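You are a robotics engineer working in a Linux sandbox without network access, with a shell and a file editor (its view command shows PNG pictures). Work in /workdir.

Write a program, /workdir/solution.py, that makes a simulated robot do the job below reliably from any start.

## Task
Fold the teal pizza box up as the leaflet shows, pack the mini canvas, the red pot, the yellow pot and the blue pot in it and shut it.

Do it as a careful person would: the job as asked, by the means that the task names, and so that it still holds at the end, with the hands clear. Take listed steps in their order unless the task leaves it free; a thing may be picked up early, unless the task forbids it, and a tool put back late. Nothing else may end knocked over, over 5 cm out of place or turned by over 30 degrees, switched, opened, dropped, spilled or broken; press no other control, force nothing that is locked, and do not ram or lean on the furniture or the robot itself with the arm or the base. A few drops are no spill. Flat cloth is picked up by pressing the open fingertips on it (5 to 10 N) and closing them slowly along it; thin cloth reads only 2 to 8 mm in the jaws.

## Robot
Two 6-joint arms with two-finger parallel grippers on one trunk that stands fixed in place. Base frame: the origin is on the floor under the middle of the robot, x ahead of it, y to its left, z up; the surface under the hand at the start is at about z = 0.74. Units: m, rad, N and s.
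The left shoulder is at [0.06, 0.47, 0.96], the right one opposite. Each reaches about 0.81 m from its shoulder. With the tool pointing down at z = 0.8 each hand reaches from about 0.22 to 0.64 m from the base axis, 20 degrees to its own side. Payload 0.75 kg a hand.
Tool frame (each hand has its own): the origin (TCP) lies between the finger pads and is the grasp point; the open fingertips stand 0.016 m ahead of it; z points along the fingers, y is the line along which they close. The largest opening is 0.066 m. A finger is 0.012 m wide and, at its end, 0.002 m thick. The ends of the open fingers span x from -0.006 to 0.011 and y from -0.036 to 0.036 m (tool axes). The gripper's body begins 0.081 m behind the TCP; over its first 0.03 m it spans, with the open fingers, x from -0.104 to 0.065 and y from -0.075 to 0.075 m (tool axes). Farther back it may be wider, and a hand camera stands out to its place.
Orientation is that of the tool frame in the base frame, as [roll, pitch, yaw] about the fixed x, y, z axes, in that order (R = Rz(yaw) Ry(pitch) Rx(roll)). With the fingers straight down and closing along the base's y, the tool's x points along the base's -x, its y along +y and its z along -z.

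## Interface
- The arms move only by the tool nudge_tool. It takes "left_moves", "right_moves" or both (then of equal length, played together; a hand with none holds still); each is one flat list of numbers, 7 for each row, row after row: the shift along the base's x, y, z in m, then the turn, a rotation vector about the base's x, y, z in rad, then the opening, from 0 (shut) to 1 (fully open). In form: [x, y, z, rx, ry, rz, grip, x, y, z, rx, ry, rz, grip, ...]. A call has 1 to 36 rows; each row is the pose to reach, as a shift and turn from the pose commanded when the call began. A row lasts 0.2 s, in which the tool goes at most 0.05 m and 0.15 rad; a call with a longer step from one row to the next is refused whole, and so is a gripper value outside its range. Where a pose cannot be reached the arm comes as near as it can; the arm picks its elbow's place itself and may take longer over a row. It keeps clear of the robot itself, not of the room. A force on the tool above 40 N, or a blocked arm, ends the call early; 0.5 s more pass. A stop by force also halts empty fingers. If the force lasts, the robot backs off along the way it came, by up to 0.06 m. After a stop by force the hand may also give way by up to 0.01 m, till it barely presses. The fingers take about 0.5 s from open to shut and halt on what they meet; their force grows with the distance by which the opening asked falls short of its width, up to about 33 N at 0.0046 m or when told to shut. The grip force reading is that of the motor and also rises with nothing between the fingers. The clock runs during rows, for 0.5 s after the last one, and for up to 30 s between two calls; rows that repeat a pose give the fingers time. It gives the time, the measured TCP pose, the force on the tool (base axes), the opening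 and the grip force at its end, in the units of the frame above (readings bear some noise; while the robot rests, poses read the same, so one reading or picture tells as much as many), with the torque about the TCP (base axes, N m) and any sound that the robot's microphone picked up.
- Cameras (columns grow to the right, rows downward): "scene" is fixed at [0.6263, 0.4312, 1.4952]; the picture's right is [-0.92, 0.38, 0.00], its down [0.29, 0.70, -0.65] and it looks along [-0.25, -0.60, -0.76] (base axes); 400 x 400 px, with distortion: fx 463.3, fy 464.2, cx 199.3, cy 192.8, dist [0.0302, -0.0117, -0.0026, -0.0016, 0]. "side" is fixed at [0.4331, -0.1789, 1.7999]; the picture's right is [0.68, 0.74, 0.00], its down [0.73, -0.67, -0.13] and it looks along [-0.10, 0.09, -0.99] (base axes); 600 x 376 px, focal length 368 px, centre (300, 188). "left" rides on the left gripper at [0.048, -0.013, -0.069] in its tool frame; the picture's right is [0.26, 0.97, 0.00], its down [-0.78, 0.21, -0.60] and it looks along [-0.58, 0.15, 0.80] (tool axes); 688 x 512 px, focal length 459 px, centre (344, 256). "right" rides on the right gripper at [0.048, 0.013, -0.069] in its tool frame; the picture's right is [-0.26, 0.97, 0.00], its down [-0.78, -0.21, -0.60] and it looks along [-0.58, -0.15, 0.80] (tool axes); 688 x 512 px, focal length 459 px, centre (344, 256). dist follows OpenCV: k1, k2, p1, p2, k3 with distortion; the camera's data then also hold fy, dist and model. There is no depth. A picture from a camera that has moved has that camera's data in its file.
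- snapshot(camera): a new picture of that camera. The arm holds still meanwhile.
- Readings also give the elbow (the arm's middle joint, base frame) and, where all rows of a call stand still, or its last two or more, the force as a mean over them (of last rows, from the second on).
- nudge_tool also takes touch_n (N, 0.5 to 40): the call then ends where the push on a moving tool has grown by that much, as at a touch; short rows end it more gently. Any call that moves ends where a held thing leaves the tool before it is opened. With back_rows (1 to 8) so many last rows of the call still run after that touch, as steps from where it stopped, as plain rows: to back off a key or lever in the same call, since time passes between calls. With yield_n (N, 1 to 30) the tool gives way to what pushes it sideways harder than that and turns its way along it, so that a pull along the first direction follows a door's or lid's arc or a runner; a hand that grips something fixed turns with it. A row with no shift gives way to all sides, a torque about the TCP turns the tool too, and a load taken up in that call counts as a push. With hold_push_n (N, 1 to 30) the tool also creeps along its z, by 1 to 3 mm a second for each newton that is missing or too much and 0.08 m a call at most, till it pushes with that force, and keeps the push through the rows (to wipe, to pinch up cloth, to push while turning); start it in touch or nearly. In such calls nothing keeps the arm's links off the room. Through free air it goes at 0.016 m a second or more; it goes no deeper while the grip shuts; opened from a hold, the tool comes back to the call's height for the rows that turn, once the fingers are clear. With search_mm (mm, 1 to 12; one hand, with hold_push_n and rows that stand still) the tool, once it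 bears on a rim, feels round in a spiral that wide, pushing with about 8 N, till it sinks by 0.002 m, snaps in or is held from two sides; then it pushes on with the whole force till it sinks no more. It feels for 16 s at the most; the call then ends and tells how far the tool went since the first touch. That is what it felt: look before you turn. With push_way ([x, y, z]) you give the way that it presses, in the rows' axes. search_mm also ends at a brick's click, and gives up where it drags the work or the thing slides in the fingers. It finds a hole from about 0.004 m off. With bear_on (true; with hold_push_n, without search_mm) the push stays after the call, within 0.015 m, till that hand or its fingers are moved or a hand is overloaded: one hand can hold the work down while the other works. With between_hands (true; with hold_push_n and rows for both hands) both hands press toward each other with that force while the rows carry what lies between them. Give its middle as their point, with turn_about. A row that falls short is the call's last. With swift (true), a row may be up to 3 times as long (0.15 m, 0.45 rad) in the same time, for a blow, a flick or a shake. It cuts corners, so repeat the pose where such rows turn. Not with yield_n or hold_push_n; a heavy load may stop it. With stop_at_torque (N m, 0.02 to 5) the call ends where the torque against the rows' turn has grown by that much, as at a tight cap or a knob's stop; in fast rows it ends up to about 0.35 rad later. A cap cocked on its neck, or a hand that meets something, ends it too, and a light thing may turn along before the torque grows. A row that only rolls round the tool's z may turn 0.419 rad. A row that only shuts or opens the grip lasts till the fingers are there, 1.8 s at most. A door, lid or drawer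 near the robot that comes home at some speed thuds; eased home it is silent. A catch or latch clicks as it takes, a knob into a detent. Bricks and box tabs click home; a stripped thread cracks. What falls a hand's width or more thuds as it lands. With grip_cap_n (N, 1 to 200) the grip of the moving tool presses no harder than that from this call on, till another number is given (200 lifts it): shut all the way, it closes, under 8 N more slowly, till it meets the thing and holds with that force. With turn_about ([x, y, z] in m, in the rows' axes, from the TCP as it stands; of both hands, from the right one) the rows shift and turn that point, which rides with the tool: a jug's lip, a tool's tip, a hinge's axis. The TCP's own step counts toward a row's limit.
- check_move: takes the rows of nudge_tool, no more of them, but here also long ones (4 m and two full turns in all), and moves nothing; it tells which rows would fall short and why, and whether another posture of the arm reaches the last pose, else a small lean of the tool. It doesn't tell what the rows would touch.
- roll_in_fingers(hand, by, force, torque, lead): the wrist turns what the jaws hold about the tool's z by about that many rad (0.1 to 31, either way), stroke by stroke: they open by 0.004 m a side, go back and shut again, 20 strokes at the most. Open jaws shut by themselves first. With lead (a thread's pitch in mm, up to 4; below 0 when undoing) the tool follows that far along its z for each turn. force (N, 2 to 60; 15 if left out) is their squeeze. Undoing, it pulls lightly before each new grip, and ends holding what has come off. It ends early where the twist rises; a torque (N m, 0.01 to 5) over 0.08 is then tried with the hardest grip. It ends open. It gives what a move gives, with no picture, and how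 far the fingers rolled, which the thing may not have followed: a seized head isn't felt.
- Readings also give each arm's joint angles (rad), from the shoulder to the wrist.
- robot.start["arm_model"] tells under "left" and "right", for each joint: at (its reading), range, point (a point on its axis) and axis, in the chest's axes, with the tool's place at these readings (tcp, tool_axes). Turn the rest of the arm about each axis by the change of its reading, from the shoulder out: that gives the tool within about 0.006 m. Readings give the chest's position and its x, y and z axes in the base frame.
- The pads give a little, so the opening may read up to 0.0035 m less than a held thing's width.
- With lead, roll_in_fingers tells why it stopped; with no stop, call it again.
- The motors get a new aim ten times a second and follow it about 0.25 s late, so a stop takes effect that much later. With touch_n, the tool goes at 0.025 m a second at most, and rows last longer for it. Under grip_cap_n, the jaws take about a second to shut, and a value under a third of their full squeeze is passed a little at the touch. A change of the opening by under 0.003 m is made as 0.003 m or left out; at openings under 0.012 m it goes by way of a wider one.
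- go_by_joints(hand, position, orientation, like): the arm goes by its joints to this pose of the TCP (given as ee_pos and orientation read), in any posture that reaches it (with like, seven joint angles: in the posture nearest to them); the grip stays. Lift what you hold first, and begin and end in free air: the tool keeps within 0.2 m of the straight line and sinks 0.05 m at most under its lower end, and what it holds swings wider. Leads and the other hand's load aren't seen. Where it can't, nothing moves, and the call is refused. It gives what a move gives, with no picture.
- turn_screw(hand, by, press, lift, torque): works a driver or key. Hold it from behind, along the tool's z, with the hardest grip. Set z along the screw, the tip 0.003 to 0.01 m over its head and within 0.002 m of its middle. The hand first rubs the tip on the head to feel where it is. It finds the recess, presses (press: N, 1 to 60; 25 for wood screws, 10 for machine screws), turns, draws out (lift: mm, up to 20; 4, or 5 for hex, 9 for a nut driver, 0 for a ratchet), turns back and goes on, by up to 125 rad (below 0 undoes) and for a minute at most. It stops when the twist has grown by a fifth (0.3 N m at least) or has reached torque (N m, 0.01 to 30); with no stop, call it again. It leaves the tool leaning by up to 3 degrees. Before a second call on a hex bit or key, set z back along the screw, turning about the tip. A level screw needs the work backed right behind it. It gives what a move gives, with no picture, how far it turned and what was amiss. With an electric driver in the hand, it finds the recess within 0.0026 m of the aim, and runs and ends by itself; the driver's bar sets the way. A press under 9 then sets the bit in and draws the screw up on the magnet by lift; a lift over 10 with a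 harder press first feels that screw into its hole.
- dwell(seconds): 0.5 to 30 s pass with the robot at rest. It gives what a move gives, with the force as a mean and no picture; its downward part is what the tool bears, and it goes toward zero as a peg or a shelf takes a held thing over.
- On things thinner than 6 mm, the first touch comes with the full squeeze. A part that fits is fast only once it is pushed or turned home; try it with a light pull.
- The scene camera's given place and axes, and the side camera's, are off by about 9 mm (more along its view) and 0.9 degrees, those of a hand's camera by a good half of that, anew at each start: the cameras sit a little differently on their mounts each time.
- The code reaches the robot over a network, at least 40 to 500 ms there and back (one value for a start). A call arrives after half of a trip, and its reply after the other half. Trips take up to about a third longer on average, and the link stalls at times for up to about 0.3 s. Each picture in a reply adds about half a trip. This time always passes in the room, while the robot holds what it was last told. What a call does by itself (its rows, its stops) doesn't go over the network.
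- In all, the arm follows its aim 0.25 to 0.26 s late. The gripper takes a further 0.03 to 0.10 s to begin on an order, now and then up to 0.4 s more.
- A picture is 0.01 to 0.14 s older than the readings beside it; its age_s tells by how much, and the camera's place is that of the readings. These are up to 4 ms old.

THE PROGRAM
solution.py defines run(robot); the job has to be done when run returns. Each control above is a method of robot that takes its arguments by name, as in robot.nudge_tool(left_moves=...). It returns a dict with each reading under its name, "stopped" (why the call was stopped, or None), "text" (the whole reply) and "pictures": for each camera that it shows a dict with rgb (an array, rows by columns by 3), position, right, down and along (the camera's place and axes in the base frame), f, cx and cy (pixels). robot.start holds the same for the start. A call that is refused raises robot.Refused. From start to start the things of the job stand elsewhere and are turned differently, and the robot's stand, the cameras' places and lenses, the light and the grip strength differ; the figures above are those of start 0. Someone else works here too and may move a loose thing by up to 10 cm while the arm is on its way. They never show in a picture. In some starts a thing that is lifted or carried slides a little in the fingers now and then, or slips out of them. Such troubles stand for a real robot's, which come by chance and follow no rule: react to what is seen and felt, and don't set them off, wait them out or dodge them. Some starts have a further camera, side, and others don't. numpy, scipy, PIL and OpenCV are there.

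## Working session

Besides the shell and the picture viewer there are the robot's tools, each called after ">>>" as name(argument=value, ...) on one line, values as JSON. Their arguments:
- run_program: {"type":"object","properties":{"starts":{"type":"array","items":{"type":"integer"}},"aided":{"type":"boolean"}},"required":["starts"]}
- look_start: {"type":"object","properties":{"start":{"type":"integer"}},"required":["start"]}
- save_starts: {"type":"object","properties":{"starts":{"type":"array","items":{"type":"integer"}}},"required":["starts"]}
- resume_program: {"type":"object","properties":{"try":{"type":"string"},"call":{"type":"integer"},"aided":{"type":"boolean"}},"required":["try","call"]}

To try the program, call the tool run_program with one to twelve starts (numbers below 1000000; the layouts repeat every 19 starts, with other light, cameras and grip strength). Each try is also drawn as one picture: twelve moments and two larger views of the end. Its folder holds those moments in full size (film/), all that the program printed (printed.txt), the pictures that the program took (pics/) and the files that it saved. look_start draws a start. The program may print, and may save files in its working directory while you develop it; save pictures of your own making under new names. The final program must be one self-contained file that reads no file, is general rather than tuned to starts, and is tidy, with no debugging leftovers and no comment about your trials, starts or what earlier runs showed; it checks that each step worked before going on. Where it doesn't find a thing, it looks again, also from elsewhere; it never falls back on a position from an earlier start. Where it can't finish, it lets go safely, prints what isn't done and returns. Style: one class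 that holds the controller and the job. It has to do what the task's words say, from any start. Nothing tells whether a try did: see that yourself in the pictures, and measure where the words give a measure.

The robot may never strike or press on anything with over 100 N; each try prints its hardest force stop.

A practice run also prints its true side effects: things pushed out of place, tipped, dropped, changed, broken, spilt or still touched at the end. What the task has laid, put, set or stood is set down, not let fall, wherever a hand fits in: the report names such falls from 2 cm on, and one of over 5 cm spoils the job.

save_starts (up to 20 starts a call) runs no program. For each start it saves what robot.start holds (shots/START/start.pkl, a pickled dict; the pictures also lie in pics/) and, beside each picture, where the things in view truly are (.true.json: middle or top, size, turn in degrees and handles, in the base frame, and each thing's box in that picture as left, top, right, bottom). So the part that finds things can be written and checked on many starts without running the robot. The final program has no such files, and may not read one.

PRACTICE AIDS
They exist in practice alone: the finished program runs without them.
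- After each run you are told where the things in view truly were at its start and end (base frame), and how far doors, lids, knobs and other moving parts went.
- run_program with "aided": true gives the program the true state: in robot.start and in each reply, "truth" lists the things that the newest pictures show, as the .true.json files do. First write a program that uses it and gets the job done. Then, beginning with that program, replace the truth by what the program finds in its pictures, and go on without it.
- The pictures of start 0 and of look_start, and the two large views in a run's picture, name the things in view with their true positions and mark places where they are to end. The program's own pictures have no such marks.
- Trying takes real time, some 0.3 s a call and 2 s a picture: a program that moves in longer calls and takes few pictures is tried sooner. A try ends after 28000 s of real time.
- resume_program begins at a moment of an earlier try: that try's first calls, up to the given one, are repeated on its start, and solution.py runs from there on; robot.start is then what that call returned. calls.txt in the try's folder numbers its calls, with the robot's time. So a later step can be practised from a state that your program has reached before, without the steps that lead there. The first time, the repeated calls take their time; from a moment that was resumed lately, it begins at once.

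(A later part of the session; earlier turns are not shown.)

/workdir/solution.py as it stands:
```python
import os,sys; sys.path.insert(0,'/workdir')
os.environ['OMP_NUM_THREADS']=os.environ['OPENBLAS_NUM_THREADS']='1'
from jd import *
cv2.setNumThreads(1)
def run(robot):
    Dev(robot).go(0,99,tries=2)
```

```bash
cd /workdir; for s in 93 89; do echo == $s; awk '/^[0-9]+ STEP 6/{f=1} f' runs/066_start$s/log.txt | cut -c1-190 | head -60; done
```

```text
== 93
251 STEP 6 turning the front ears in t=465 wall=847 cpu=17 | 373,-34,180 Ls=87 Rfe=88 Lfe=88 Rbe=-8 Lbe=-9 e(-2,4,-0.1,t-0) Rbe-4
252   m rise:692 l[-47 -92 103] e[-2 -3 -1] o30.4/0 | 373,-34,180 Ls=87 Rfe=88 Lfe=88 Rbe=-8 Lbe=-9
255   m peer:1027 r[ 77  64 160] e[-1  0  0] o66.0/0 | 373,-34,180 Rs=86 Ls=87 Rfe=88 Lfe=88 Rbe=-8 Lbe=-9
257   m rise:692 r[ 77  65 163] e[ 0  1 -1] o66.0/0 | 373,-34,180 Rs=86 Ls=87 Rfe=88 Lfe=88 Rbe=-8 Lbe=-9
260   m peer:1027 l[  81 -172  168] e[ 0 -1 -2] o66.0/0 | 373,-34,180 Rs=86 Rfe=88 Lfe=88 Rbe=-8
261   v 36 right 101 e(-2,3,-0.3,t-0) Rbe-4
261   v 36 left 184 e(-2,2,-0.1,t-0) Rbe-4
262   m rise:692 l[  81 -174  172] e[ 0 -1 -2] o66.0/0 | 373,-34,180 Rs=86 Rfe=88 Lfe=88 Rbe=-8
265   m grab_side:1520 r[89 29 20] e[ 2 -1  2] o44.9/0 | 373,-34,180 Rs=86 Ls=87 Rfe=88 Lfe=88 Rbe=-8 Lbe=-9
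267   m clamp:1346 r[86 30 17] e[-1  0 -1] o2.0/27 | 375,-34,180 Rs=89 Ls=86 Rfe=88 Lfe=88 Rbe=-8 Lbe=-9
269   m raise_front_wall:1560 l[  59 -207   58] e[-1 -1  1] o66.0/0 | 376,-34,180 Rs=89 Ls=86 Rfe=88 Lfe=88 Rbe=-8 Lbe=-9
271   m raise_front_wall:1562 r[72 32 69] e[ 0  2 -1] o2.0/27 | 381,-35,180 t15 Rs=92 Ls=86 Rfe=88 Lfe=88 Rbe=-8 Lbe=-9
272   m raise_front_wall:1563 l[  60 -163   57] e[ 0 -1  1] o66.0/0 | 381,-35,180 t16 Rs=92 Ls=86 Rfe=88 Lfe=88 Rbe=-8 Lbe=-9
273   m raise_front_wall:1564 r[86 28 17] e[-1 -2 -1] o2.0/27 | 376,-33,179 Rs=89 Ls=86 Rfe=88 Lfe=88 Rbe=-8 Lbe=-9 fw=13 top=6 iw=5
274   m raise_front_wall:1567 l[ 53 -67  77] e[-7 -1  8] o65.3/0 | 377,-43,177 Rs=90 Ls=86 Rfe=90 Lfe=89 Rbe=-8 Lbe=-9 fw=88
276   m raise_front_wall:1570 l[  58 -193   84] e[-2 -1 -1] o66.0/0 | 377,-43,177 Rs=90 Ls=86 Rfe=88 Lfe=88 Rbe=-8 Lbe=-8 fw=49
277   m drop_side:1526 r[87 32 17] e[ 0  2 -1] o30.0/0 | 375,-40,178 Rs=86 Ls=86 Rfe=88 Lfe=88 Rbe=-8 Lbe=-8 fw=48
278   m rise:692 r[ 86  29 109] e[ 0 -1 -1] o30.0/0 | 375,-40,178 Rs=86 Ls=86 Rfe=88 Lfe=88 Rbe=-8 Lbe=-8 fw=48
279   m rise:692 l[  60 -193   89] e[ 0 -1 -1] o66.0/0 | 375,-40,178 Rs=86 Ls=86 Rfe=88 Lfe=88 Rbe=-8 Lbe=-8 fw=48
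282   m peer:1027 r[ 41  74 181] e[-2  1  1] o66.0/0 | 375,-40,178 Rs=86 Ls=86 Rfe=88 Lfe=88 Rbe=-8 Lbe=-8 fw=48
284   m rise:692 r[ 41  74 184] e[-2  0  0] o66.0/0 | 375,-40,178 Rs=86 Ls=86 Rfe=88 Lfe=88 Rbe=-8 Lbe=-8 fw=48
287   m peer:1027 l[  70 -160  170] e[1 0 0] o66.0/0 | 375,-40,178 Rs=86 Rfe=88 Lfe=88 Rbe=-8 fw=48
288   v 38 right 149 e(-2,1,0.5,t-0) Rbe-4
288   v 38 left 137 e(-1,1,0.6,t-0) Rbe-4
288   v 38 right 145 e(-1,2,0.3,t-0) Rbe-4 fw-4
288   v 38 left 140 e(-1,1,0.5,t-0) Rbe-4
289   m rise:692 l[  77 -165  174] e[1 0 0] o66.0/0 | 375,-40,178 Rs=86 Rfe=88 Lfe=88 Rbe=-8 fw=48
292   m hold:1334 r[ 2 53 10] e[ 2 -2 -2] o66.0/0 | 375,-40,178 Rs=86 Ls=86 Rfe=88 Lfe=88 Rbe=-8 Lbe=-8 fw=48
294   m hold:1336 r[ 0 56  5] e[ 0  1 -1] o66.0/0 | 375,-40,178 Rs=86 Ls=86 Rfe=88 Lfe=88 Rbe=-8 Lbe=-8 fw=48
296   m curl_front_wall:1584 l[  -1 -208   44] e[-1  0  1] o39.9/0 | 375,-40,178 Rs=86 Ls=86 Rfe=88 Lfe=88 Rbe=-8 Lbe=-8 fw=48
297   m curl_front_wall:1590 l[  -2 -166   53] e[-2  0  0] o50.8/0 | 375,-40,178 Rs=86 Ls=86 Rfe=88 Lfe=88 Rbe=-8 Lbe=-8 fw=53
298   m curl_front_wall:1590 l[  -1 -129   58] e[-1  1  0] o65.7/0 | 375,-40,178 Rs=86 Ls=86 Rfe=88 Lfe=88 Rbe=-8 Lbe=-8 fw=80 top=2
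299   m curl_front_wall:1590 l[  1 -98  57] e[ 1 -4 -5] o65.0/0 | 375,-40,178 Rs=86 Ls=86 Rfe=94 Lfe=94 Rbe=-8 Lbe=-8 fw=91 top=22 iw=12
300   m curl_front_wall:1590 l[  0 -85  51] e[ 0 -6 -6] o65.3/0 | 376,-40,178 Rs=86 Ls=86 Rfe=96 Lfe=96 Rbe=-8 Lbe=-8 fw=91 top=59 iw=10
301   m curl_front_wall:1590 l[ -2 -77  42] e[-2 -5 -4] o59.4/0 | 376,-40,178 Rs=88 Ls=88 Rfe=97 Lfe=97 Rbe=-8 Lbe=-8 fw=91 top=79 iw=20
302   m curl_front_wall:1590 l[ -2 -76  31] e[-2 -1 -1] o46.5/0 | 376,-40,178 Rs=90 Ls=90 Rfe=91 Lfe=91 Rbe=-8 Lbe=-8 fw=89 top=97 iw=25
303   m curl_front_wall:1590 l[ -2 -77  29] e[-2  2  2] o32.7/4 | 376,-40,178 Rs=90 Ls=90 Rfe=90 Lfe=90 Rbe=-8 Lbe=-8 fw=89 top=97 iw=38
304 !! stopped in row 1 (left hand): the held thing left the tool; the commanded pose is now the measured one []
305   m curl_front_wall:1590 l[ -2 -83  28] e[-2  1  2] o19.1/8 | 376,-40,178 Rs=90 Ls=90 Rfe=90 Lfe=90 Rbe=-8 Lbe=-8 fw=90 top=97 iw=60
306   m latch_front_wall:1600 l[ -2 -84  28] e[-2  3  4] o18.2/13 | 376,-40,178 Rs=90 Ls=90 Rfe=90 Lfe=90 Rbe=-8 Lbe=-8 fw=89 top=97 iw=62
307   m latch_front_wall:1600 l[ -2 -85  28] e[-2  2  4] o17.8/21 | 376,-40,178 Rs=90 Ls=90 Rfe=90 Lfe=90 Rbe=-8 Lbe=-8 fw=89 top=97 iw=63
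308   m latch_front_wall:1600 l[ -2 -85  29] e[-2  3  5] o17.8/21 | 376,-40,178 Rs=90 Ls=90 Rfe=90 Lfe=90 Rbe=-8 Lbe=-8 fw=89 top=96 iw=63
308 SETBACK the front wall is not in the jaws ['fold_front_wall:1638', 'latch_front_wall:1604'] | 376,-40,178 Rs=90 Ls=90 Rfe=90 Lfe=90 Rbe=-8 Lbe=-8 fw=89 top=96 iw=63
309   m <lambda>:1843 l[ -4 -82  32] e[-2  3  3] o34.3/1 | 376,-39,178 Rs=90 Ls=90 Rfe=90 Lfe=90 Rbe=-8 Lbe=-8 fw=87 top=88 iw=50
310   m <lambda>:1844 l[ -3 -88  70] e[-1 -3 -4] o34.0/0 | 376,-38,179 Rs=86 Ls=87 Rfe=88 Lfe=88 Rbe=-8 Lbe=-8 fw=60 top=62 iw=37
311   m rise:692 l[ -3 -89  88] e[-1 -3 -2] o34.0/0 | 376,-38,179 Rs=86 Ls=87 Rfe=88 Lfe=88 Rbe=-8 Lbe=-8 fw=52 top=56 iw=34
314   m <lambda>:1843 r[-8 38 31] e[ -7 -18  24] o66.0/0 | 376,-38,179 Rs=86 Ls=87 Rfe=88 Lfe=88 Rbe=-8 Lbe=-8 fw=52 top=56 iw=34
315   m <lambda>:1844 r[-10  58  73] e[ -9 -19  26] o66.0/0 | 376,-38,179 Rs=86 Ls=87 Rfe=88 Lfe=88 Rbe=-8 Lbe=-8 fw=52 iw=34
316   m rise:692 r[-10  59 115] e[ -9 -19  25] o66.0/0 | 376,-38,179 Rs=86 Ls=87 Rfe=88 Lfe=88 Rbe=-8 Lbe=-8 fw=52 top=56 iw=34
319   m peer:1027 r[ 69  47 188] e[ -8 -18  28] o66.0/0 | 376,-38,179 Rs=86 Ls=87 Rfe=88 Lfe=88 Rbe=-8 Lbe=-8 fw=52 top=56 iw=34
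321   m rise:692 r[ 67  45 194] e[-10 -19  30] o66.0/0 | 376,-38,179 Rs=86 Ls=87 Rfe=88 Lfe=88 Rbe=-8 Lbe=-8 fw=52 top=56 iw=34
324   m peer:1027 l[  80 -171  170] e[-1  1  0] o66.0/0 | 376,-38,179 Rs=86 Ls=87 Rfe=88 Lfe=88 Rbe=-8 fw=52 top=56 iw=34
325   v 40 right 66 e(-4,-5,-0.0,t-0) Rbe-4 fw+39 top+19 iw+66
325   v 40 left 49 e(-2,17,-0.7,t0) Rbe-4 fw+56 top+19 iw+66
325   v 40 right 59 e(-4,-0,-0.1,t-0) Rbe-4 top-46 iw-30
325   v 40 left 0 e(-4,-0,-0.1,t-0) Rbe-4 top-46 iw-30
325   v 40 right 93 e(-4,0,-0.2,t-0) Rbe-4 top-6 iw+19
325   v 40 left 70 e(-3,0,-0.4,t0) Rbe-4 top-5 iw+20
326   m rise:692 l[  80 -170  172] e[-1  0 -2] o66.0/0 | 376,-38,179 Rs=86 Ls=87 Rfe=88 Lfe=88 Rbe=-8 fw=52 top=56 iw=34
329   m hold:1334 r[-11  35  41] e[-11 -20  29] o66.0/0 | 376,-38,179 Rs=86 Ls=87 Rfe=88 Lfe=88 Rbe=-8 Lbe=-8 fw=52 top=56 iw=34
== 89
311 STEP 6 turning the front ears in t=551 wall=921 cpu=19 | 371,-31,180 Ls=86 Rfe=88 Lfe=88 Rbe=-11 Lbe=-7 e(-1,2,-0.0,t0) 
312   m rise:692 l[-44 -90 101] e[ 1 -2 -3] o30.2/0 | 371,-31,180 Ls=86 Rfe=88 Lfe=88 Rbe=-11 Lbe=-7
315   m peer:1027 r[ 76  66 161] e[-1  2  1] o65.8/0 | 371,-31,180 Rs=87 Ls=86 Rfe=88 Lfe=88 Rbe=-11 Lbe=-7
317   m rise:692 r[ 77  65 164] e[-1  1  0] o65.8/0 | 371,-31,180 Rs=87 Ls=86 Rfe=88 Lfe=88 Rbe=-11 Lbe=-7
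320   m peer:1027 l[  83 -172  169] e[ 2 -1 -1] o66.0/0 | 371,-31,180 Rs=87 Rfe=88 Lfe=88 Rbe=-11
321   v 41 right 75 e(-3,0,0.3,t0) 
321   v 41 left 216 e(-3,0,0.3,t0) 
322   m rise:692 l[  81 -175  172] e[ 3 -1 -3] o66.0/0 | 371,-31,180 Rs=87 Rfe=88 Lfe=88 Rbe=-11
325   m grab_side:1520 r[86 31 20] e[0 1 2] o45.2/0 | 371,-31,180 Rs=87 Ls=86 Rfe=88 Lfe=88 Rbe=-11 Lbe=-7
327   m clamp:1346 r[86 29 16] e[ 0 -1 -2] o1.8/33 | 371,-30,180 Rs=90 Ls=86 Rfe=88 Lfe=88 Rbe=-11 Lbe=-7
329   m raise_front_wall:1560 l[  61 -207   57] e[ 1 -1  0] o66.0/0 | 371,-30,180 Rs=90 Ls=86 Rfe=88 Lfe=88 Rbe=-11 Lbe=-7
331   m raise_front_wall:1562 r[73 31 70] e[0 1 0] o1.8/33 | 377,-32,181 t16 Rs=92 Ls=86 Rfe=88 Lfe=88 Rbe=-11 Lbe=-7
332   m raise_front_wall:1563 l[  61 -162   56] e[1 0 0] o66.0/0 | 376,-32,181 t16 Rs=92 Ls=86 Rfe=88 Lfe=88 Rbe=-11 Lbe=-7
333   m raise_front_wall:1564 r[87 33 16] e[ 0  3 -2] o1.8/33 | 372,-36,179 Rs=90 Ls=86 Rfe=88 Lfe=88 Rbe=-11 Lbe=-7 fw=13 top=6 iw=5
334   m raise_front_wall:1567 l[ 57 -70  67] e[-3 -5 -2] o66.0/0 | 372,-38,179 Rs=90 Ls=86 Rfe=89 Lfe=89 Rbe=-11 Lbe=-7 fw=83
336   m raise_front_wall:1570 l[  60 -192   84] e[ 0  0 -1] o66.0/0 | 372,-38,179 Rs=90 Ls=86 Rfe=88 Lfe=88 Rbe=-11 Lbe=-7 fw=45
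337   m drop_side:1526 r[88 34 16] e[ 2  4 -2] o29.8/0 | 371,-37,179 Rs=87 Ls=86 Rfe=88 Lfe=88 Rbe=-11 Lbe=-7 fw=45
338   m rise:692 r[ 86  30 110] e[0 0 0] o29.8/0 | 371,-37,179 Rs=87 Ls=86 Rfe=88 Lfe=88 Rbe=-11 Lbe=-7 fw=45
339   m rise:692 l[  62 -192   88] e[ 2 -1 -2] o66.0/0 | 371,-37,179 Rs=87 Ls=86 Rfe=88 Lfe=88 Rbe=-11 Lbe=-7 fw=45
342   m peer:1027 r[ 43  73 180] e[1 0 0] o65.8/0 | 371,-37,179 Rs=87 Ls=86 Rfe=88 Lfe=88 Rbe=-11 Lbe=-7 fw=45
344   m rise:692 r[ 43  74 183] e[ 0  0 -1] o65.8/0 | 371,-37,179 Rs=87 Ls=86 Rfe=88 Lfe=88 Rbe=-11 Lbe=-7 fw=45
347   m peer:1027 l[  69 -161  166] e[ 0 -1 -4] o66.0/0 | 371,-37,179 Rs=87 Rfe=88 Lfe=88 Rbe=-11 fw=45
348   v 43 right 150 e(-2,1,0.4,t0) 
348   v 43 left 166 e(-3,-0,0.5,t0) 
348   v 43 right 149 e(-2,1,0.2,t0) 
348   v 43 left 164 e(-3,-0,0.5,t0) 
349   m rise:692 l[  72 -166  170] e[ 0 -1 -4] o66.0/0 | 371,-37,179 Rs=87 Rfe=88 Lfe=88 Rbe=-11 fw=45
352   m hold:1334 r[ 0 56 12] e[0 1 0] o65.8/0 | 371,-37,179 Rs=87 Ls=86 Rfe=88 Lfe=88 Rbe=-11 Lbe=-7 fw=45
353   m hold:1336 r[ 0 55  6] e[0 0 0] o65.6/0 | 371,-37,179 Rs=87 Ls=86 Rfe=88 Lfe=88 Rbe=-11 Lbe=-7 fw=45
355   m curl_front_wall:1584 l[   1 -209   42] e[ 1 -1 -1] o40.0/0 | 371,-37,179 Rs=87 Ls=86 Rfe=88 Lfe=88 Rbe=-11 Lbe=-7 fw=45
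356   m curl_front_wall:1590 l[   0 -166   51] e[ 0  0 -2] o50.8/0 | 371,-37,179 Rs=87 Ls=86 Rfe=88 Lfe=88 Rbe=-11 Lbe=-7 fw=52
357   m curl_front_wall:1590 l[   2 -130   57] e[ 2  0 -1] o66.0/0 | 371,-37,179 Rs=87 Ls=86 Rfe=88 Lfe=88 Rbe=-11 Lbe=-7 fw=79 top=2 iw=2
358   m curl_front_wall:1590 l[  1 -99  57] e[ 1 -4 -5] o65.6/0 | 371,-37,179 Rs=87 Ls=86 Rfe=92 Lfe=92 Rbe=-11 Lbe=-7 fw=91 top=21 iw=12
359   m curl_front_wall:1590 l[  0 -84  52] e[ 0 -5 -5] o65.8/0 | 371,-38,179 Rs=87 Ls=86 Rfe=94 Lfe=94 Rbe=-11 Lbe=-7 fw=91 top=59 iw=11
360   m curl_front_wall:1590 l[ -1 -78  42] e[-1 -5 -4] o61.0/0 | 371,-38,179 Rs=88 Ls=89 Rfe=94 Lfe=96 Rbe=-11 Lbe=-7 fw=91 top=84 iw=14
361   m curl_front_wall:1590 l[ -1 -76  32] e[-1 -1  0] o46.2/0 | 371,-38,179 Rs=90 Ls=90 Rfe=90 Lfe=90 Rbe=-11 Lbe=-7 fw=88 top=97 iw=27
362 !! stopped in row 1 (left hand): the held thing left the tool; the commanded pose is now the measured one []
363   m curl_front_wall:1590 l[ -1 -79  29] e[-1  0  2] o30.4/2 | 371,-38,179 Rs=90 Ls=90 Rfe=90 Lfe=90 Rbe=-11 Lbe=-7 fw=88 top=97 iw=43
364 !! stopped in row 1 (left hand): the held thing left the tool; the commanded pose is now the measured one []
365   m curl_front_wall:1590 l[ -1 -82  29] e[-1  2  3] o18.4/9 | 372,-39,179 Rs=90 Ls=90 Rfe=90 Lfe=90 Rbe=-11 Lbe=-7 fw=89 top=97 iw=63
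366   m latch_front_wall:1600 l[ -1 -83  29] e[-1  5  5] o18.2/12 | 372,-39,179 Rs=90 Ls=90 Rfe=90 Lfe=90 Rbe=-11 Lbe=-7 fw=89 top=97 iw=63
367   m latch_front_wall:1600 l[ -1 -84  28] e[-1  4  4] o17.8/19 | 371,-38,179 Rs=90 Ls=90 Rfe=90 Lfe=90 Rbe=-11 Lbe=-7 fw=89 top=96 iw=64
368   m latch_front_wall:1600 l[  0 -84  28] e[0 3 4] o17.6/33 | 371,-38,179 Rs=90 Ls=90 Rfe=90 Lfe=90 Rbe=-11 Lbe=-7 fw=89 top=95 iw=65
368 SETBACK the front wall is not in the jaws ['fold_front_wall:1638', 'latch_front_wall:1604'] | 371,-38,179 Rs=90 Ls=90 Rfe=90 Lfe=90 Rbe=-11 Lbe=-7 fw=89 top=95 iw=65
369   m <lambda>:1843 l[  0 -83  28] e[1 1 0] o33.8/1 | 371,-37,179 Rs=90 Ls=90 Rfe=90 Lfe=90 Rbe=-11 Lbe=-7 fw=88 top=91 iw=52
370   m <lambda>:1844 l[  3 -86  69] e[ 3 -1 -4] o33.8/0 | 370,-37,180 Rs=87 Ls=86 Rfe=88 Lfe=88 Rbe=-11 Lbe=-7 fw=62 top=63 iw=38
371   m rise:692 l[  3 -85  85] e[ 3 -1 -5] o33.8/0 | 370,-37,180 Rs=87 Ls=86 Rfe=88 Lfe=88 Rbe=-11 Lbe=-7 fw=50 top=56 iw=35
374   m <lambda>:1843 r[-12  40  32] e[-12 -15  25] o65.8/0 | 370,-37,180 Rs=87 Ls=86 Rfe=88 Lfe=88 Rbe=-11 Lbe=-7 fw=50 top=56 iw=35
375   m <lambda>:1844 r[-12  61  73] e[-12 -16  27] o65.8/0 | 370,-37,180 Rs=87 Ls=86 Rfe=88 Lfe=88 Rbe=-11 Lbe=-7 fw=50 iw=35
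376   m rise:692 r[-13  61 117] e[-13 -17  27] o65.8/0 | 370,-37,180 Rs=87 Ls=86 Rfe=88 Lfe=88 Rbe=-11 Lbe=-7 fw=50 top=56 iw=35
379   m peer:1027 r[ 64  50 188] e[-13 -15  28] o65.8/0 | 370,-37,180 Rs=87 Ls=86 Rfe=88 Lfe=88 Rbe=-11 Lbe=-7 fw=50 top=56 iw=35
381   m rise:692 r[ 65  49 194] e[-12 -15  30] o65.8/0 | 370,-37,180 Rs=87 Ls=86 Rfe=88 Lfe=88 Rbe=-11 Lbe=-7 fw=50 top=56 iw=35
384   m peer:1027 l[  82 -171  171] e[1 0 1] o65.8/0 | 370,-37,180 Rs=87 Ls=86 Rfe=88 Lfe=88 Rbe=-11 fw=50 top=56 iw=35
385   v 45 right 75 e(0,1,-1.0,t-0) fw+43 top+19 iw+65
385   v 45 left 0 e(0,1,-1.0,t-0) fw+43 top+19 iw+65
385   v 45 right 0 e(-2,-0,-0.5,t0) top-46 iw-30
385   v 45 left 58 e(-1,-2,-0.2,t0) top-46 iw-30
385   v 45 right 75 e(-0,1,-1.0,t-0) top-6 iw+18
385   v 45 left 122 e(-2,1,-0.5,t0) top-6 iw+18
386   m rise:692 l[  83 -171  174] e[2 0 0] o65.8/0 | 370,-37,180 Rs=87 Ls=86 Rfe=88 Lfe=88 Rbe=-11 fw=50 top=56 iw=35
```

```bash
cd /workdir && grep -n "def " dev5.py; sed -n '/def front2/,$p' dev5.py | head -90; ls runs | grep -E "^0(4[4-9]|5[0-3])"
```

```text
3:    def hold(s,h,x,y,R,push=20,high=90,jump=True):
9:    def unhold(s,h,z=90):
11:    def under(s,x=55):
20:    def front1(s,x=55):
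26:    def front2(s,x=0,way=((-175,60,50,40),(-140,62,50,40),(-110,76,45,50),(-80,80,35,60),(-62,70,20,60),(-58,55,5,60),(-64,36,0,42),(-72,27,0,24),(-79,22,0,14),(-83,20,0,8))):
29:    def curl(s,way,x=0,d=36,k=.16):
36:    def over(s,h,out,y,look=-90,top=160,f=8,r=38,hinge=86.5,dwell=0,start=55):
38:        def A(th,f=0,gap=0):
    def front2(s,x=0,way=((-175,60,50,40),(-140,62,50,40),(-110,76,45,50),(-80,80,35,60),(-62,70,20,60),(-58,55,5,60),(-64,36,0,42),(-72,27,0,24),(-79,22,0,14),(-83,20,0,8))):
        for y,z,l,o in way:
            s.path(left=s.F((x,y,z),tool(180,l,270),hd(90),o),v=.012); s.sh(f'{y},{z}','left',parts='Rs Ls Rfe Lfe fw top iw')
    def curl(s,way,x=0,d=36,k=.16):
        for fw,top,iw,l,o in way:
            e=lambda a:np.array([0,-np.cos(rad(a)),np.sin(rad(a))]); n=e(fw+top+iw+90)
            p=np.array([x,-91.5,1.4])+51*e(fw)+6.9*e(fw+top)+d*e(fw+top+iw)-2*n
            f=k*min(1,top/14)/d*1000*n
            if o is None: o=np.clip(p[1]+95+max(p[2]-38,0),10,66)
            s.path(left=s.F(p,tool(180,l,270),hd(90),o,None,f),v=.012); s.sh(f'{fw},{top},{iw}','left',parts='Rs Ls Rfe Lfe fw top iw'); s.snap('side' if 'side' in s.robot.start['pictures'] else 'scene') if 0 else 0
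    def over(s,h,out,y,look=-90,top=160,f=8,r=38,hinge=86.5,dwell=0,start=55):
        u=hd(out); R=tool(look)
        def A(th,f=0,gap=0):
            e=u*np.cos(rad(th))+Z*np.sin(rad(th)); n=-u*np.sin(rad(th))+Z*np.cos(rad(th))
            p=u*hinge+Z*1.4+np.array([0,y,0])+e*r-n*(2+gap)
            if th<90: p=p+u*(51.3-r)*np.cos(rad(th))
            return s.F(p,R,u,66,None,f*n)
        if start: p=A(start,0,8); s.jump(h,np.r_[p[0][:2],.83],p[1]); s.path(**{h:p}); s.settle(h,n=1)
        s.path(**{h:[A(x,np.interp(x,[65,110,min(136,top-1),top],[0,3,3,f])) for x in np.linspace(65,top,8)]},v=.015,hold=2); s.sh(f'top{top} {f}',h)
        for i in range(0,dwell,30): s.call('dwell',seconds=min(30,dwell-i)); s.sh('dwell',h)
        s.path(**{h:[A(x,np.interp(x,[85,125],[0,3])) for x in np.linspace(top,85,5)[1:]]+[A(70,0,5)]},v=.02); s.sh('rest',h)
044_start17
045_start17
046_start17
047_start17
048_start17
049_start17
050_start17
051_start17
052_start17
053_start17
```

```bash
cd /workdir && for s in 55 71 70 61 67; do grep -E "curl|latch" runs/065_start$s/log.txt | cut -c1-170 | head -16; done; for s in 76 90; do echo; grep -E "curl|latch" runs/066_start$s/log.txt | cut -c1-170 | sed -n '3,11p;16,24p'; done
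```

```text
535   m curl_front_wall:1552 l[   1 -214   41] e[ 1 -1  2] o39.9/0 | 375,-43,174 Rs=88 Ls=87 Rfe=89 Lfe=86 Rbe=-12 Lbe=-10 fw=46
536   m curl_front_wall:1555 l[   1 -165   61] e[ 1 -2  2] o39.9/0 | 375,-43,174 Rs=88 Ls=87 Rfe=89 Lfe=86 Rbe=-12 Lbe=-10 fw=53
537   m curl_front_wall:1555 l[   5 -132   75] e[5 3 3] o49.6/0 | 375,-43,174 Rs=88 Ls=86 Rfe=89 Lfe=88 Rbe=-12 Lbe=-10 fw=76 top=2 iw=2
538   m curl_front_wall:1555 l[ 10 -96  75] e[10 10  3] o60.1/0 | 375,-43,174 Rs=88 Ls=86 Rfe=90 Lfe=90 Rbe=-12 Lbe=-10 fw=90 top=15 iw=12
539   m curl_front_wall:1555 l[ 10 -82  64] e[10  6 -1] o64.0/0 | 375,-44,174 Rs=88 Ls=86 Rfe=90 Lfe=92 Rbe=-12 Lbe=-10 fw=90 top=46 iw=14
540   m curl_front_wall:1555 l[  8 -79  48] e[ 8  1 -2] o64.5/1 | 375,-44,174 Rs=89 Ls=88 Rfe=90 Lfe=94 Rbe=-12 Lbe=-10 fw=90 top=77 iw=14
541   m curl_front_wall:1555 l[  0 -80  31] e[ 0 -6  0] o41.4/2 | 375,-44,174 Rs=90 Ls=90 Rfe=89 Lfe=89 Rbe=-12 Lbe=-10 fw=87 top=87 iw=46
542   m curl_front_wall:1555 l[ -3 -89  22] e[-3 -9  0] o31.1/2 | 375,-44,174 Rs=90 Ls=90 Rfe=90 Lfe=90 Rbe=-12 Lbe=-10 fw=89 top=96 iw=63
543   m curl_front_wall:1555 l[ -2 -85  24] e[-2  0  6] o21.0/8 | 375,-43,174 Rs=90 Ls=90 Rfe=90 Lfe=90 Rbe=-12 Lbe=-10 fw=89 top=96 iw=63
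544   m latch_front_wall:1564 l[  1 -86  24] e[1 1 0] o19.9/13 | 374,-42,175 Rs=90 Ls=90 Rfe=90 Lfe=90 Rbe=-12 Lbe=-10 fw=89 top=96 iw=64
544 SETBACK the front wall is not in the jaws ['fold_front_wall:1592', 'latch_front_wall:1566'] | 374,-42,175 Rs=90 Ls=90 Rfe=90 Lfe=90 Rbe=-12 Lbe=-10 fw=89 top=96 iw=64
579   m curl_front_wall:1552 l[   2 -215   41] e[ 2 -2  1] o41.8/0 | 375,-39,174 Rs=88 Ls=87 Rfe=88 Lfe=86 Rbe=-12 Lbe=-10 fw=50 top=56 iw=37
580   m curl_front_wall:1555 l[   1 -166   60] e[ 1 -3  1] o41.8/0 | 375,-39,174 Rs=88 Ls=87 Rfe=88 Lfe=86 Rbe=-12 Lbe=-10 fw=50 top=56 iw=37
581   m curl_front_wall:1555 l[   7 -130   75] e[7 5 3] o49.8/0 | 375,-39,174 Rs=88 Ls=87 Rfe=88 Lfe=86 Rbe=-12 Lbe=-10 fw=50 top=56 iw=37
582   m curl_front_wall:1555 l[ 13 -93  77] e[13 12  4] o59.4/0 | 375,-39,174 Rs=88 Ls=87 Rfe=88 Lfe=86 Rbe=-12 Lbe=-10 fw=57 top=67 iw=37
583   m curl_front_wall:1555 l[ 14 -79  72] e[14  9  7] o65.7/0 | 375,-39,174 Rs=88 Ls=88 Rfe=93 Lfe=95 Rbe=-12 Lbe=-10 fw=62 top=77 iw=34

357   m curl_front_wall:1590 l[   0 -128   60] e[0 3 2] o65.9/0 | 377,-38,178 Rs=85 Ls=86 Rfe=88 Lfe=88 Lbe=-9 fw=80 top=2
358   m curl_front_wall:1590 l[  1 -97  59] e[ 1 -3 -3] o65.3/0 | 377,-38,178 Rs=85 Ls=86 Rfe=94 Lfe=96 Lbe=-9 fw=91 top=19 iw=12
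359   m curl_front_wall:1590 l[  0 -83  53] e[ 0 -4 -4] o65.7/0 | 377,-38,178 Rs=85 Ls=86 Rfe=96 Lfe=98 Lbe=-9 fw=91 top=54 iw=11
360   m curl_front_wall:1590 l[ -1 -78  45] e[-1 -5 -1] o60.7/0 | 377,-38,178 Rs=86 Ls=86 Rfe=98 Lfe=98 Lbe=-9 fw=91 top=71 iw=22
361   m curl_front_wall:1590 l[ -1 -75  33] e[-1  0  1] o45.7/0 | 377,-38,178 Rs=90 Ls=90 Rfe=93 Lfe=93 Lbe=-9 fw=90 top=98 iw=22
362   m curl_front_wall:1590 l[ -1 -75  32] e[-1  4  5] o32.2/2 | 377,-38,178 Rs=90 Ls=90 Rfe=92 Lfe=92 Lbe=-9 fw=90 top=98 iw=33
364   m curl_front_wall:1590 l[ -1 -81  30] e[-1  3  4] o20.3/3 | 377,-38,178 Rs=90 Ls=90 Rfe=91 Lfe=91 Lbe=-9 fw=90 top=97 iw=56
365   m latch_front_wall:1600 l[ -1 -83  30] e[-1  5  6] o17.6/12 | 377,-38,178 Rs=90 Ls=90 Rfe=90 Lfe=90 Lbe=-9 fw=90 top=97 iw=61
366   m latch_front_wall:1600 l[ -1 -83  30] e[-1  4  6] o17.1/20 | 377,-38,178 Rs=90 Ls=90 Rfe=90 Lfe=90 Lbe=-9 fw=89 top=97 iw=62
394   m curl_front_wall:1590 l[   3 -127   59] e[3 3 1] o66.1/0 | 376,-38,178 Rs=85 Ls=87 Rfe=88 Lfe=88 Lbe=-9 fw=52 top=56 iw=33
395   m curl_front_wall:1590 l[  7 -90  61] e[ 7  4 -1] o66.1/0 | 376,-38,178 Rs=85 Ls=87 Rfe=88 Lfe=88 Lbe=-9 fw=61 top=56 iw=33
396   m curl_front_wall:1590 l[  7 -80  52] e[ 7 -1 -5] o66.1/0 | 376,-39,178 Rs=85 Ls=87 Rfe=88 Lfe=88 Lbe=-9 fw=65 top=56 iw=33
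397   m curl_front_wall:1590 l[  2 -78  39] e[ 2 -5 -7] o60.3/0 | 376,-39,178 Rs=85 Ls=87 Rfe=88 Lfe=88 Lbe=-9 fw=65 top=56 iw=33
398   m curl_front_wall:1590 l[  1 -78  33] e[ 1 -3  1] o49.3/14 | 376,-39,178 Rs=85 Ls=87 Rfe=88 Lfe=88 Lbe=-9 fw=72 top=53 iw=45
399   m curl_front_wall:1590 l[  1 -80  31] e[ 1 -1  4] o47.9/22 | 376,-39,178 Rs=85 Ls=87 Rfe=88 Lfe=88 Lbe=-9 fw=72 top=45 iw=58
400   m curl_front_wall:1590 l[  1 -82  30] e[1 2 4] o47.5/21 | 376,-39,178 Rs=85 Ls=87 Rfe=88 Lfe=88 Lbe=-9 fw=69 top=45 iw=61
401   m latch_front_wall:1600 l[  1 -86  28] e[1 1 4] o48.1/13 | 377,-39,178 Rs=85 Ls=87 Rfe=88 Lfe=88 Lbe=-9 fw=64 top=53 iw=58
402   m latch_front_wall:1600 l[  1 -87  28] e[1 1 4] o47.9/20 | 377,-39,178 Rs=85 Ls=87 Rfe=87 Lfe=88 Lbe=-9 fw=64 top=52 iw=59

357   m curl_front_wall:1590 l[  -4 -134   59] e[-4 -3  1] o65.9/0 | 368,-35,178 Rs=88 Ls=85 Rfe=88 Lfe=88 Rbe=-13 Lbe=-9 fw=77 top=2
358   m curl_front_wall:1590 l[  -4 -100   60] e[-4 -6 -2] o65.5/0 | 368,-35,178 Rs=88 Ls=85 Rfe=91 Lfe=91 Rbe=-13 Lbe=-9 fw=91 top=17 iw=12
359   m curl_front_wall:1590 l[ -4 -88  53] e[-4 -8 -5] o65.5/0 | 368,-35,178 Rs=88 Ls=85 Rfe=96 Lfe=94 Rbe=-13 Lbe=-9 fw=91 top=53 iw=12
360   m curl_front_wall:1590 l[ -6 -81  43] e[-6 -8 -3] o59.2/0 | 368,-35,178 Rs=88 Ls=88 Rfe=96 Lfe=98 Rbe=-13 Lbe=-9 fw=91 top=82 iw=14
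361   m curl_front_wall:1590 l[ -6 -79  33] e[-6 -4  1] o45.9/0 | 368,-35,178 Rs=90 Ls=90 Rfe=90 Lfe=90 Rbe=-13 Lbe=-9 fw=88 top=97 iw=25
362   m curl_front_wall:1590 l[ -6 -78  31] e[-6  1  4] o32.2/1 | 368,-35,178 Rs=90 Ls=90 Rfe=90 Lfe=90 Rbe=-13 Lbe=-9 fw=88 top=97 iw=36
363   m curl_front_wall:1590 l[ -6 -83  31] e[-6  1  5] o21.8/6 | 368,-35,178 Rs=90 Ls=90 Rfe=90 Lfe=90 Rbe=-13 Lbe=-9 fw=89 top=97 iw=53
364   m latch_front_wall:1600 l[ -6 -85  30] e[-6  3  6] o17.0/13 | 368,-35,178 Rs=90 Ls=90 Rfe=90 Lfe=90 Rbe=-13 Lbe=-9 fw=89 top=97 iw=63
365   m latch_front_wall:1600 l[ -6 -85  30] e[-6  2  6] o16.6/23 | 368,-35,178 Rs=90 Ls=90 Rfe=90 Lfe=90 Rbe=-13 Lbe=-9 fw=89 top=96 iw=64
392   m curl_front_wall:1590 l[  -2 -131   59] e[-2 -1  1] o65.9/0 | 369,-34,178 Rs=88 Ls=87 Rfe=88 Lfe=86 Rbe=-13 Lbe=-9 fw=51 top=55 iw=34
393   m curl_front_wall:1590 l[  1 -95  60] e[ 1 -1 -2] o65.9/0 | 369,-34,178 Rs=88 Ls=87 Rfe=88 Lfe=86 Rbe=-13 Lbe=-9 fw=59 top=55 iw=34
394   m curl_front_wall:1590 l[  2 -84  50] e[ 2 -5 -7] o65.9/1 | 369,-34,178 Rs=88 Ls=87 Rfe=88 Lfe=87 Rbe=-13 Lbe=-9 fw=64 top=55 iw=34
395   m curl_front_wall:1590 l[ -3 -83  38] e[ -3 -10  -8] o59.9/0 | 369,-35,178 Rs=88 Ls=87 Rfe=88 Lfe=86 Rbe=-13 Lbe=-9 fw=64 top=55 iw=34
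396   m curl_front_wall:1590 l[ -5 -83  32] e[-5 -8  0] o49.2/12 | 369,-35,178 Rs=88 Ls=86 Rfe=88 Lfe=87 Rbe=-13 Lbe=-9 fw=71 top=54 iw=42
397   m curl_front_wall:1590 l[ -5 -87  29] e[-5 -8  2] o46.6/26 | 369,-35,178 Rs=88 Ls=86 Rfe=88 Lfe=87 Rbe=-13 Lbe=-9 fw=69 top=41 iw=63
398   m curl_front_wall:1590 l[ -5 -90  29] e[-5 -6  3] o46.2/25 | 369,-35,178 Rs=88 Ls=86 Rfe=88 Lfe=87 Rbe=-13 Lbe=-9 fw=66 top=41 iw=67
399   m latch_front_wall:1600 l[ -5 -93  27] e[-5 -5  3] o46.6/15 | 369,-35,178 Rs=88 Ls=86 Rfe=88 Lfe=86 Rbe=-13 Lbe=-9 fw=62 top=48 iw=63
400   m latch_front_wall:1600 l[ -5 -93  27] e[-5 -5  3] o46.6/21 | 369,-35,178 Rs=88 Ls=86 Rfe=88 Lfe=86 Rbe=-13 Lbe=-9 fw=62 top=47 iw=64
```

```bash
cd /workdir && for r in 046 047 048 049 050 051; do echo "== $r"; ls runs/${r}_start17 | tr '\n' ' '; echo; cut -c1-170 runs/${r}_start17/printed.txt | tail -22; done; cat runs/050_start17/solution.py 2>/dev/null
```

```text
== 046
calls.txt film film.png pics printed.txt solution.py states.pkl 
126 ear l[ 65 -50  34] e[-1  2  1] o2/13 | 385,-35,742 177 t0 Rs=88 Rfe=150 Rbe=-12 Lbe=-11
129 ear l[ 43 -89 100] e[-1 -1  0] o30/0 | 385,-35,741 177 t0 Rs=88 Rfe=88 Rbe=-12 Lbe=-11
135 ear l[-67 -50  32] e[-1  1 -1] o2/13 | 385,-34,742 177 t0 Ls=90 Rfe=88 Lfe=149 Rbe=-12 Lbe=-11
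138 ear l[-44 -87 100] e[1 0 0] o30/0 | 385,-34,741 177 t0 Ls=88 Rfe=88 Lfe=88 Rbe=-12 Lbe=-11
144 clamp r[ 86 -20  25] e[0 0 0] o2/19 | 383,-34,741 177 t0 Rs=90 Ls=88 Rfe=88 Lfe=88 Rbe=-12 Lbe=-11
148 pre l[  54 -212   35] e[0 1 0] o66/0 | 384,-34,741 177 t0 Rs=90 Ls=88 Rfe=88 Lfe=88 Rbe=-12 Lbe=-11
149 lift r[ 86 -21  49] e[ 0  0 -1] o2/19 | 383,-35,755 177 t6 Rs=84 Ls=87 Rfe=88 Lfe=88 Rbe=-12 Lbe=-11
150 under l[  55 -165   35] e[2 1 1] o66/0 | 383,-35,755 177 t6 Rs=84 Ls=87 Rfe=88 Lfe=88 Rbe=-12 Lbe=-11
151 down r[ 89 -16  99] e[ 0  2 -1] o50/0 | 384,-32,746 177 t3 Rs=84 Ls=87 Rfe=88 Lfe=88 Rbe=-12 Lbe=-11
155 hold r[ 1 53  6] e[ 1 -1  1] o65/0 | 384,-33,741 177 t0 Rs=84 Ls=87 Rfe=88 Lfe=88 Rbe=-12 Lbe=-11 fw=6 top=3 iw=2
162 up l[ 51 -70  68] e[-4 -3  0] o66/0 | 384,-35,741 177 t0 Rs=84 Ls=87 Rfe=90 Lfe=90 Rbe=-12 Lbe=-11 fw=89
163 rest l[  56 -197   74] e[1 1 0] o66/0 | 384,-35,741 177 t0 Rs=84 Ls=87 Rfe=88 Lfe=88 Rbe=-12 Lbe=-11 fw=48
165 52,0,0 l[   1 -166   59] e[1 0 0] o40/0 | 384,-35,741 177 t0 Rs=84 Ls=87 Rfe=88 Lfe=88 fw=52 top=1 iw=1
166 70,5,4 l[   4 -133   73] e[4 4 1] o50/0 | 384,-35,741 177 t0 Rs=84 Ls=87 Rfe=88 Lfe=88 fw=75 top=2 iw=2
167 85,15,10 l[  9 -98  75] e[ 9 10  2] o60/0 | 384,-35,741 177 t0 Rs=84 Ls=87 Rfe=91 Lfe=90 fw=90 top=13 iw=11
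168 90,40,12 l[  9 -84  64] e[ 9  7 -1] o66/0 | 384,-35,741 177 t0 Rs=84 Ls=87 Rfe=93 Lfe=92 fw=91 top=42 iw=14
169 90,75,12 l[  7 -79  48] e[ 7  3 -1] o66/0 | 384,-35,741 177 t0 Rs=87 Ls=88 Rfe=96 Lfe=91 fw=89 top=76 iw=13
170 90,90,35 l[  0 -80  33] e[ 0 -3  1] o41/1 | 384,-35,741 177 t0 Rs=90 Ls=90 Rfe=89 Lfe=89 fw=84 top=66 iw=66
171 90,90,60 l[ -3 -89  21] e[-3 -7 -1] o30/2 | 384,-35,741 177 t0 Rs=90 Ls=90 Rfe=90 Lfe=90 fw=89 top=84 iw=81
172 90,90,78 l[ -2 -85  21] e[-2  1  3] o22/5 | 384,-34,741 177 t0 Rs=90 Ls=90 Rfe=90 Lfe=90 fw=89 top=83 iw=82
174 -83,17 l[ -2 -85  23] e[-2  2  6] o11/20 | 384,-33,741 177 t0 Rs=89 Ls=89 Rfe=90 Lfe=90 fw=90 top=70 iw=105
176 open l[  0 -89  20] e[0 1 0] o30/0 | 384,-33,741 177 t0 Rs=89 Ls=89 Rfe=90 Lfe=90 Rbe=-12 Lbe=-11 fw=90 top=70 iw=106
== 047
calls.txt film film.png pics printed.txt solution.py states.pkl 
172 -72,19 l[  0 -82  18] e[ 0  1 -1] o22/1 | 384,-35,741 177 t0 Rs=90 Ls=90 Rfe=90 Lfe=90 fw=88 top=84 iw=78
[] ['stopped', 'text', 'clock', 'truth', 'pictures']
173 -76,17 l[  0 -82  19] e[0 3 2] o19/4 | 384,-35,741 177 t0 Rs=89 Ls=89 Rfe=90 Lfe=90 fw=89 top=85 iw=80
[] ['stopped', 'text', 'clock', 'truth', 'pictures']
174 -79,15 l[  0 -84  19] e[0 3 4] o17/14 | 384,-35,741 177 t0 Rs=89 Ls=89 Rfe=90 Lfe=90 fw=89 top=82 iw=85
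[] ['stopped', 'text', 'clock', 'truth', 'pictures']
175 -81,13 l[ -1 -85  18] e[-1  2  5] o14/14 | 384,-35,741 177 t0 Rs=88 Ls=88 Rfe=90 Lfe=90 fw=90 top=73 iw=98
[] ['stopped', 'text', 'clock', 'truth', 'pictures']
176 open l[  1 -86  20] e[1 2 0] o36/2 | 384,-35,741 177 t0 Rs=88 Ls=88 Rfe=89 Lfe=89 Rbe=-12 Lbe=-11 fw=88 top=72 iw=85
177 up l[  0 -88  80] e[0 0 0] o36/0 | 384,-35,741 177 t0 Rs=88 Ls=88 Rfe=88 Lfe=88 Rbe=-12 Lbe=-11 fw=51 top=46 iw=50
183 f3 l[ -1 -86  56] e[-1  1  3] o0/23 | 384,-35,741 177 t0 fw=48 top=57 iw=64
184 f8 l[ -1 -86  54] e[-1  1  1] o0/23 | 384,-35,741 177 t0 fw=47 top=58 iw=65
185 f14 l[ -1 -86  54] e[-1  1  1] o0/23 | 384,-35,741 177 t0 fw=47 top=58 iw=65
186 f20 l[ -1 -87  54] e[-1  0  1] o0/23 | 384,-35,741 177 t0 fw=47 top=57 iw=65
187 up l[  1 -86  99] e[ 1  1 -1] o0/24 | 384,-35,741 177 t0 Rs=88 Ls=88 Rfe=86 Lfe=86 Rbe=-12 Lbe=-11 fw=47 top=46 iw=50
== 048
calls.txt film film.png pics printed.txt solution.py states.pkl 
177 up l[  0 -90  78] e[ 0  0 -2] o30/0 | 384,-33,741 177 t0 Rs=89 Ls=89 Rfe=90 Lfe=90 Rbe=-12 Lbe=-11 fw=90 top=70 iw=106
182 f2 l[  0 -86  56] e[0 1 2] o0/23 | 384,-33,741 177 t0 fw=90 top=70 iw=106
[]
183 f6 l[  1 -87  56] e[1 0 2] o0/24 | 384,-33,741 177 t0 fw=90 top=70 iw=106
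[]
184 f12 l[  0 -87  55] e[0 0 1] o0/24 | 384,-33,741 177 t0 fw=90 top=70 iw=106
[]
185 f20 l[  0 -88  55] e[ 0 -1  1] o0/23 | 384,-33,741 177 t0 fw=90 top=70 iw=106
[]
186 up l[  0 -88  99] e[ 0 -1 -1] o0/23 | 384,-33,741 177 t0 Rs=89 Ls=89 Rfe=90 Lfe=90 Rbe=-12 Lbe=-11 fw=90 top=70 iw=106
188 free | 383,-33,741 177 t0 Rs=89 Ls=89 Rfe=90 Lfe=90 Rbe=-12 Lbe=-11 fw=90 top=70 iw=106
== 049
calls.txt film film.png printed.txt solution.py states.pkl 
174 low l[  1 -77   6] e[ 1  3 -1] o44/1 | 384,-35,741 177 t0 fw=86 top=74 iw=68
175 26 l[  0 -79   3] e[ 3  3 -4] o27/6 | 383,-34,741 178 t0 fw=88 top=59 iw=97
176 18 l[  0 -80   4] e[ 3  4 -4] o24/26 | 383,-34,741 178 t0 fw=89 top=45 iw=114
177 shut l[  1 -80   3] e[ 5  5 -6] o22/27 | 382,-33,741 178 t0 fw=90 top=38 iw=122
178 f5 l[  0 -81   7] e[ 3  2 -2] o22/26 | 383,-31,743 178 t1 fw=90 top=34 iw=126
179 f10 l[  0 -81  14] e[0 0 5] o22/25 | 385,-29,747 177 t4 fw=90 top=34 iw=127
180 f0 l[  0 -80   4] e[ 2  0 -5] o21/29 | 383,-28,741 178 t0 fw=90 top=30 iw=130
181 open l[  0 -81   5] e[ 3  1 -4] o31/3 | 383,-29,741 178 t0 fw=88 top=42 iw=113
!! stopped in row 3 (left hand): the force on the tool passed its limit at 40 N (the readings are from after the stop); the commanded pose is now the measured one []
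182 up l[  0 -76  28] e[ 18  -1 -52] o31/7 | 374,-21,755 -177 t7 fw=88 top=40 iw=112
['stops so far: 1, the hardest at 40 N', 'stopped in row 3 (left hand): the force on the tool passed its limit at 40 N (the readings are from after the stop); the command
185 f4 l[  0 -79  38] e[  8  -4 -16] o22/28 | 383,-22,763 -179 t11 fw=90 top=32 iw=130
['stops so far: 1, the hardest at 40 N']
186 f15 l[  1 -79  35] e[  8  -5 -19] o22/28 | 383,-22,761 -179 t10 fw=90 top=32 iw=130
['stops so far: 1, the hardest at 40 N']
187 up l[  2 -75  73] e[  6  -6 -27] o21/25 | 385,-17,786 -180 t20 fw=90 top=32 iw=131
['stops so far: 1, the hardest at 40 N']
== 050
calls.txt film film.png pics printed.txt solution.py states.pkl 
['stopped', 'text', 'clock', 'left_ee_pos', 'left_orientation', 'left_wrist_force', 'left_mean force', 'left_torque', 'left_opening', 'left_finger_force', 'left_joint ang
177 low l[  1 -92  14] e[1 0 0] o40/0 | 384,-33,741 177 t0 Rfe=90 Lfe=90 fw=90 top=70 iw=106
178 f3 l[  -3 -102   11] e[ 0 -1 -3] o41/4 | 383,-33,741 178 t0 Rfe=90 Lfe=90 fw=90 top=70 iw=109
179 f6 l[  -4 -104   11] e[-1 -4 -3] o42/7 | 383,-32,741 178 t0 Rfe=90 Lfe=90 fw=90 top=70 iw=110
180 f9 l[  -3 -104   12] e[-3 -9 -2] o42/8 | 384,-27,741 177 t0 Rfe=90 Lfe=90 fw=90 top=70 iw=110
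181 f12 l[  -3 -105   13] e[ -8 -17  -1] o42/8 | 388,-20,741 176 t0 Rfe=90 Lfe=90 fw=90 top=70 iw=110
182 f0 l[  3 -76  15] e[-2 -1  1] o30/1 | 388,-17,741 176 t0 Rfe=90 Lfe=90 fw=90 top=71 iw=108
184 shut l[  3 -87  21] e[ -6 -13  -1] o8/30 | 390,-21,741 175 t0 Rfe=90 Lfe=90 fw=90 top=68 iw=112
185 down5 l[  2 -87  20] e[ -6 -13   0] o8/30 | 390,-21,741 175 t0 Rfe=90 Lfe=90 fw=90 top=68 iw=112
186 down10 l[  2 -87  20] e[ -6 -13   0] o8/30 | 390,-21,741 175 t0 Rfe=90 Lfe=90 fw=90 top=68 iw=112
187 down15 l[  2 -87  20] e[ -6 -13   0] o8/29 | 390,-21,741 175 t0 Rfe=90 Lfe=90 fw=90 top=69 iw=111
188 down20 l[  2 -86  21] e[ -7 -12   1] o8/30 | 390,-21,741 175 t0 Rfe=90 Lfe=90 fw=90 top=69 iw=111
190 open l[  5 -79  19] e[-3 -2  1] o30/1 | 390,-22,741 175 t0 Rfe=89 Lfe=89 fw=88 top=63 iw=90
191 up l[  6 -80  78] e[-2 -4 -2] o30/0 | 390,-22,741 175 t0 Rfe=88 Lfe=88 fw=52 top=45 iw=66
== 051
calls.txt film film.png printed.txt solution.py states.pkl 
178 pre [ -0.5 -87.6  30.4] o29.8/0 [89.6, 69.8, 106.3] [-2.  1. -5.]
179 shut [ -0.7 -86.2  33. ] o10.9/8 [89.7, 70.0, 104.5] [-4.  4. -0.]
180 down26 [ -2.4 -86.2  29. ] o11.2/10 [89.6, 69.9, 105.3] [ 3. -5. 14.]
181 down22 [ -1.7 -85.4  26.1] o11.2/10 [89.6, 69.9, 105.4] [-3.  3. 15.]
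182 down18 [ -1.8 -85.3  22.4] o11.5/11 [89.6, 69.9, 105.5] [-2.  2. 16.]
183 14 [ -1.9 -85.4  22.4] o10.9/12 [89.6, 69.9, 106.2] [ 1. -2. 16.]
184 down14 [ -0.4 -86.7  10.1] o8.6/16 [89.7, 78.3, 102.1] [-2.  3. 14.]
185 down10 [ -0.4 -86.7  10.1] o8.6/17 [89.7, 78.8, 101.6] [-3.  3. 19.]
187 open [ -0.6 -89.2  11.2] o29.6/0 [89.6, 78.2, 100.8] [-1.  2. -3.]
188 up [ -1.8 -86.3  78.2] o29.6/0 [89.6, 78.2, 100.8] [-0. -1. -5.]
import sys; sys.path.insert(0,'/workdir')
from dev5 import *
def run(robot):
    s=D5(robot,(46,176)); s.fix()
    def st(tag):
        s.sh(tag,'left',parts='fw top iw Rfe Lfe'); x=[l for l in s.r['text'].split('\n') if not l.startswith(('left','right','chest','clock'))]; x and print(x)
    P=lambda y,z,o,g=None,f=None,l=0,x=0:s.F((x,y,z),tool(180,l,90),hd(90),o,g,f)
    print(list(s.r.keys()))
    s.path(left=P(-72,14,40)); s.settle('left',n=1); st('low')
    for f in (3,6,9,12):
        s.path(left=P(-81,14,40,None,(0,-f,-f/3)),hold=2); st(f'f{f}')
    s.path(left=P(-76,14,30)); st('f0')
    s.path(left=P(-78,22,30)); s.path(left=P(-81,22,11,0),hold=4,kw=dict(grip_cap_n=200)); st('shut')
    for f in (5,10,15,20):
        s.path(left=P(-81,20,11,0,(0,0,-f)),hold=2); st(f'down{f}')
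    s.path(left=P(-81,18,11,0)); s.path(left=P(-73,18,30),hold=2); st('open'); s.up('left',80); st('up')
    s.snap('left')
```

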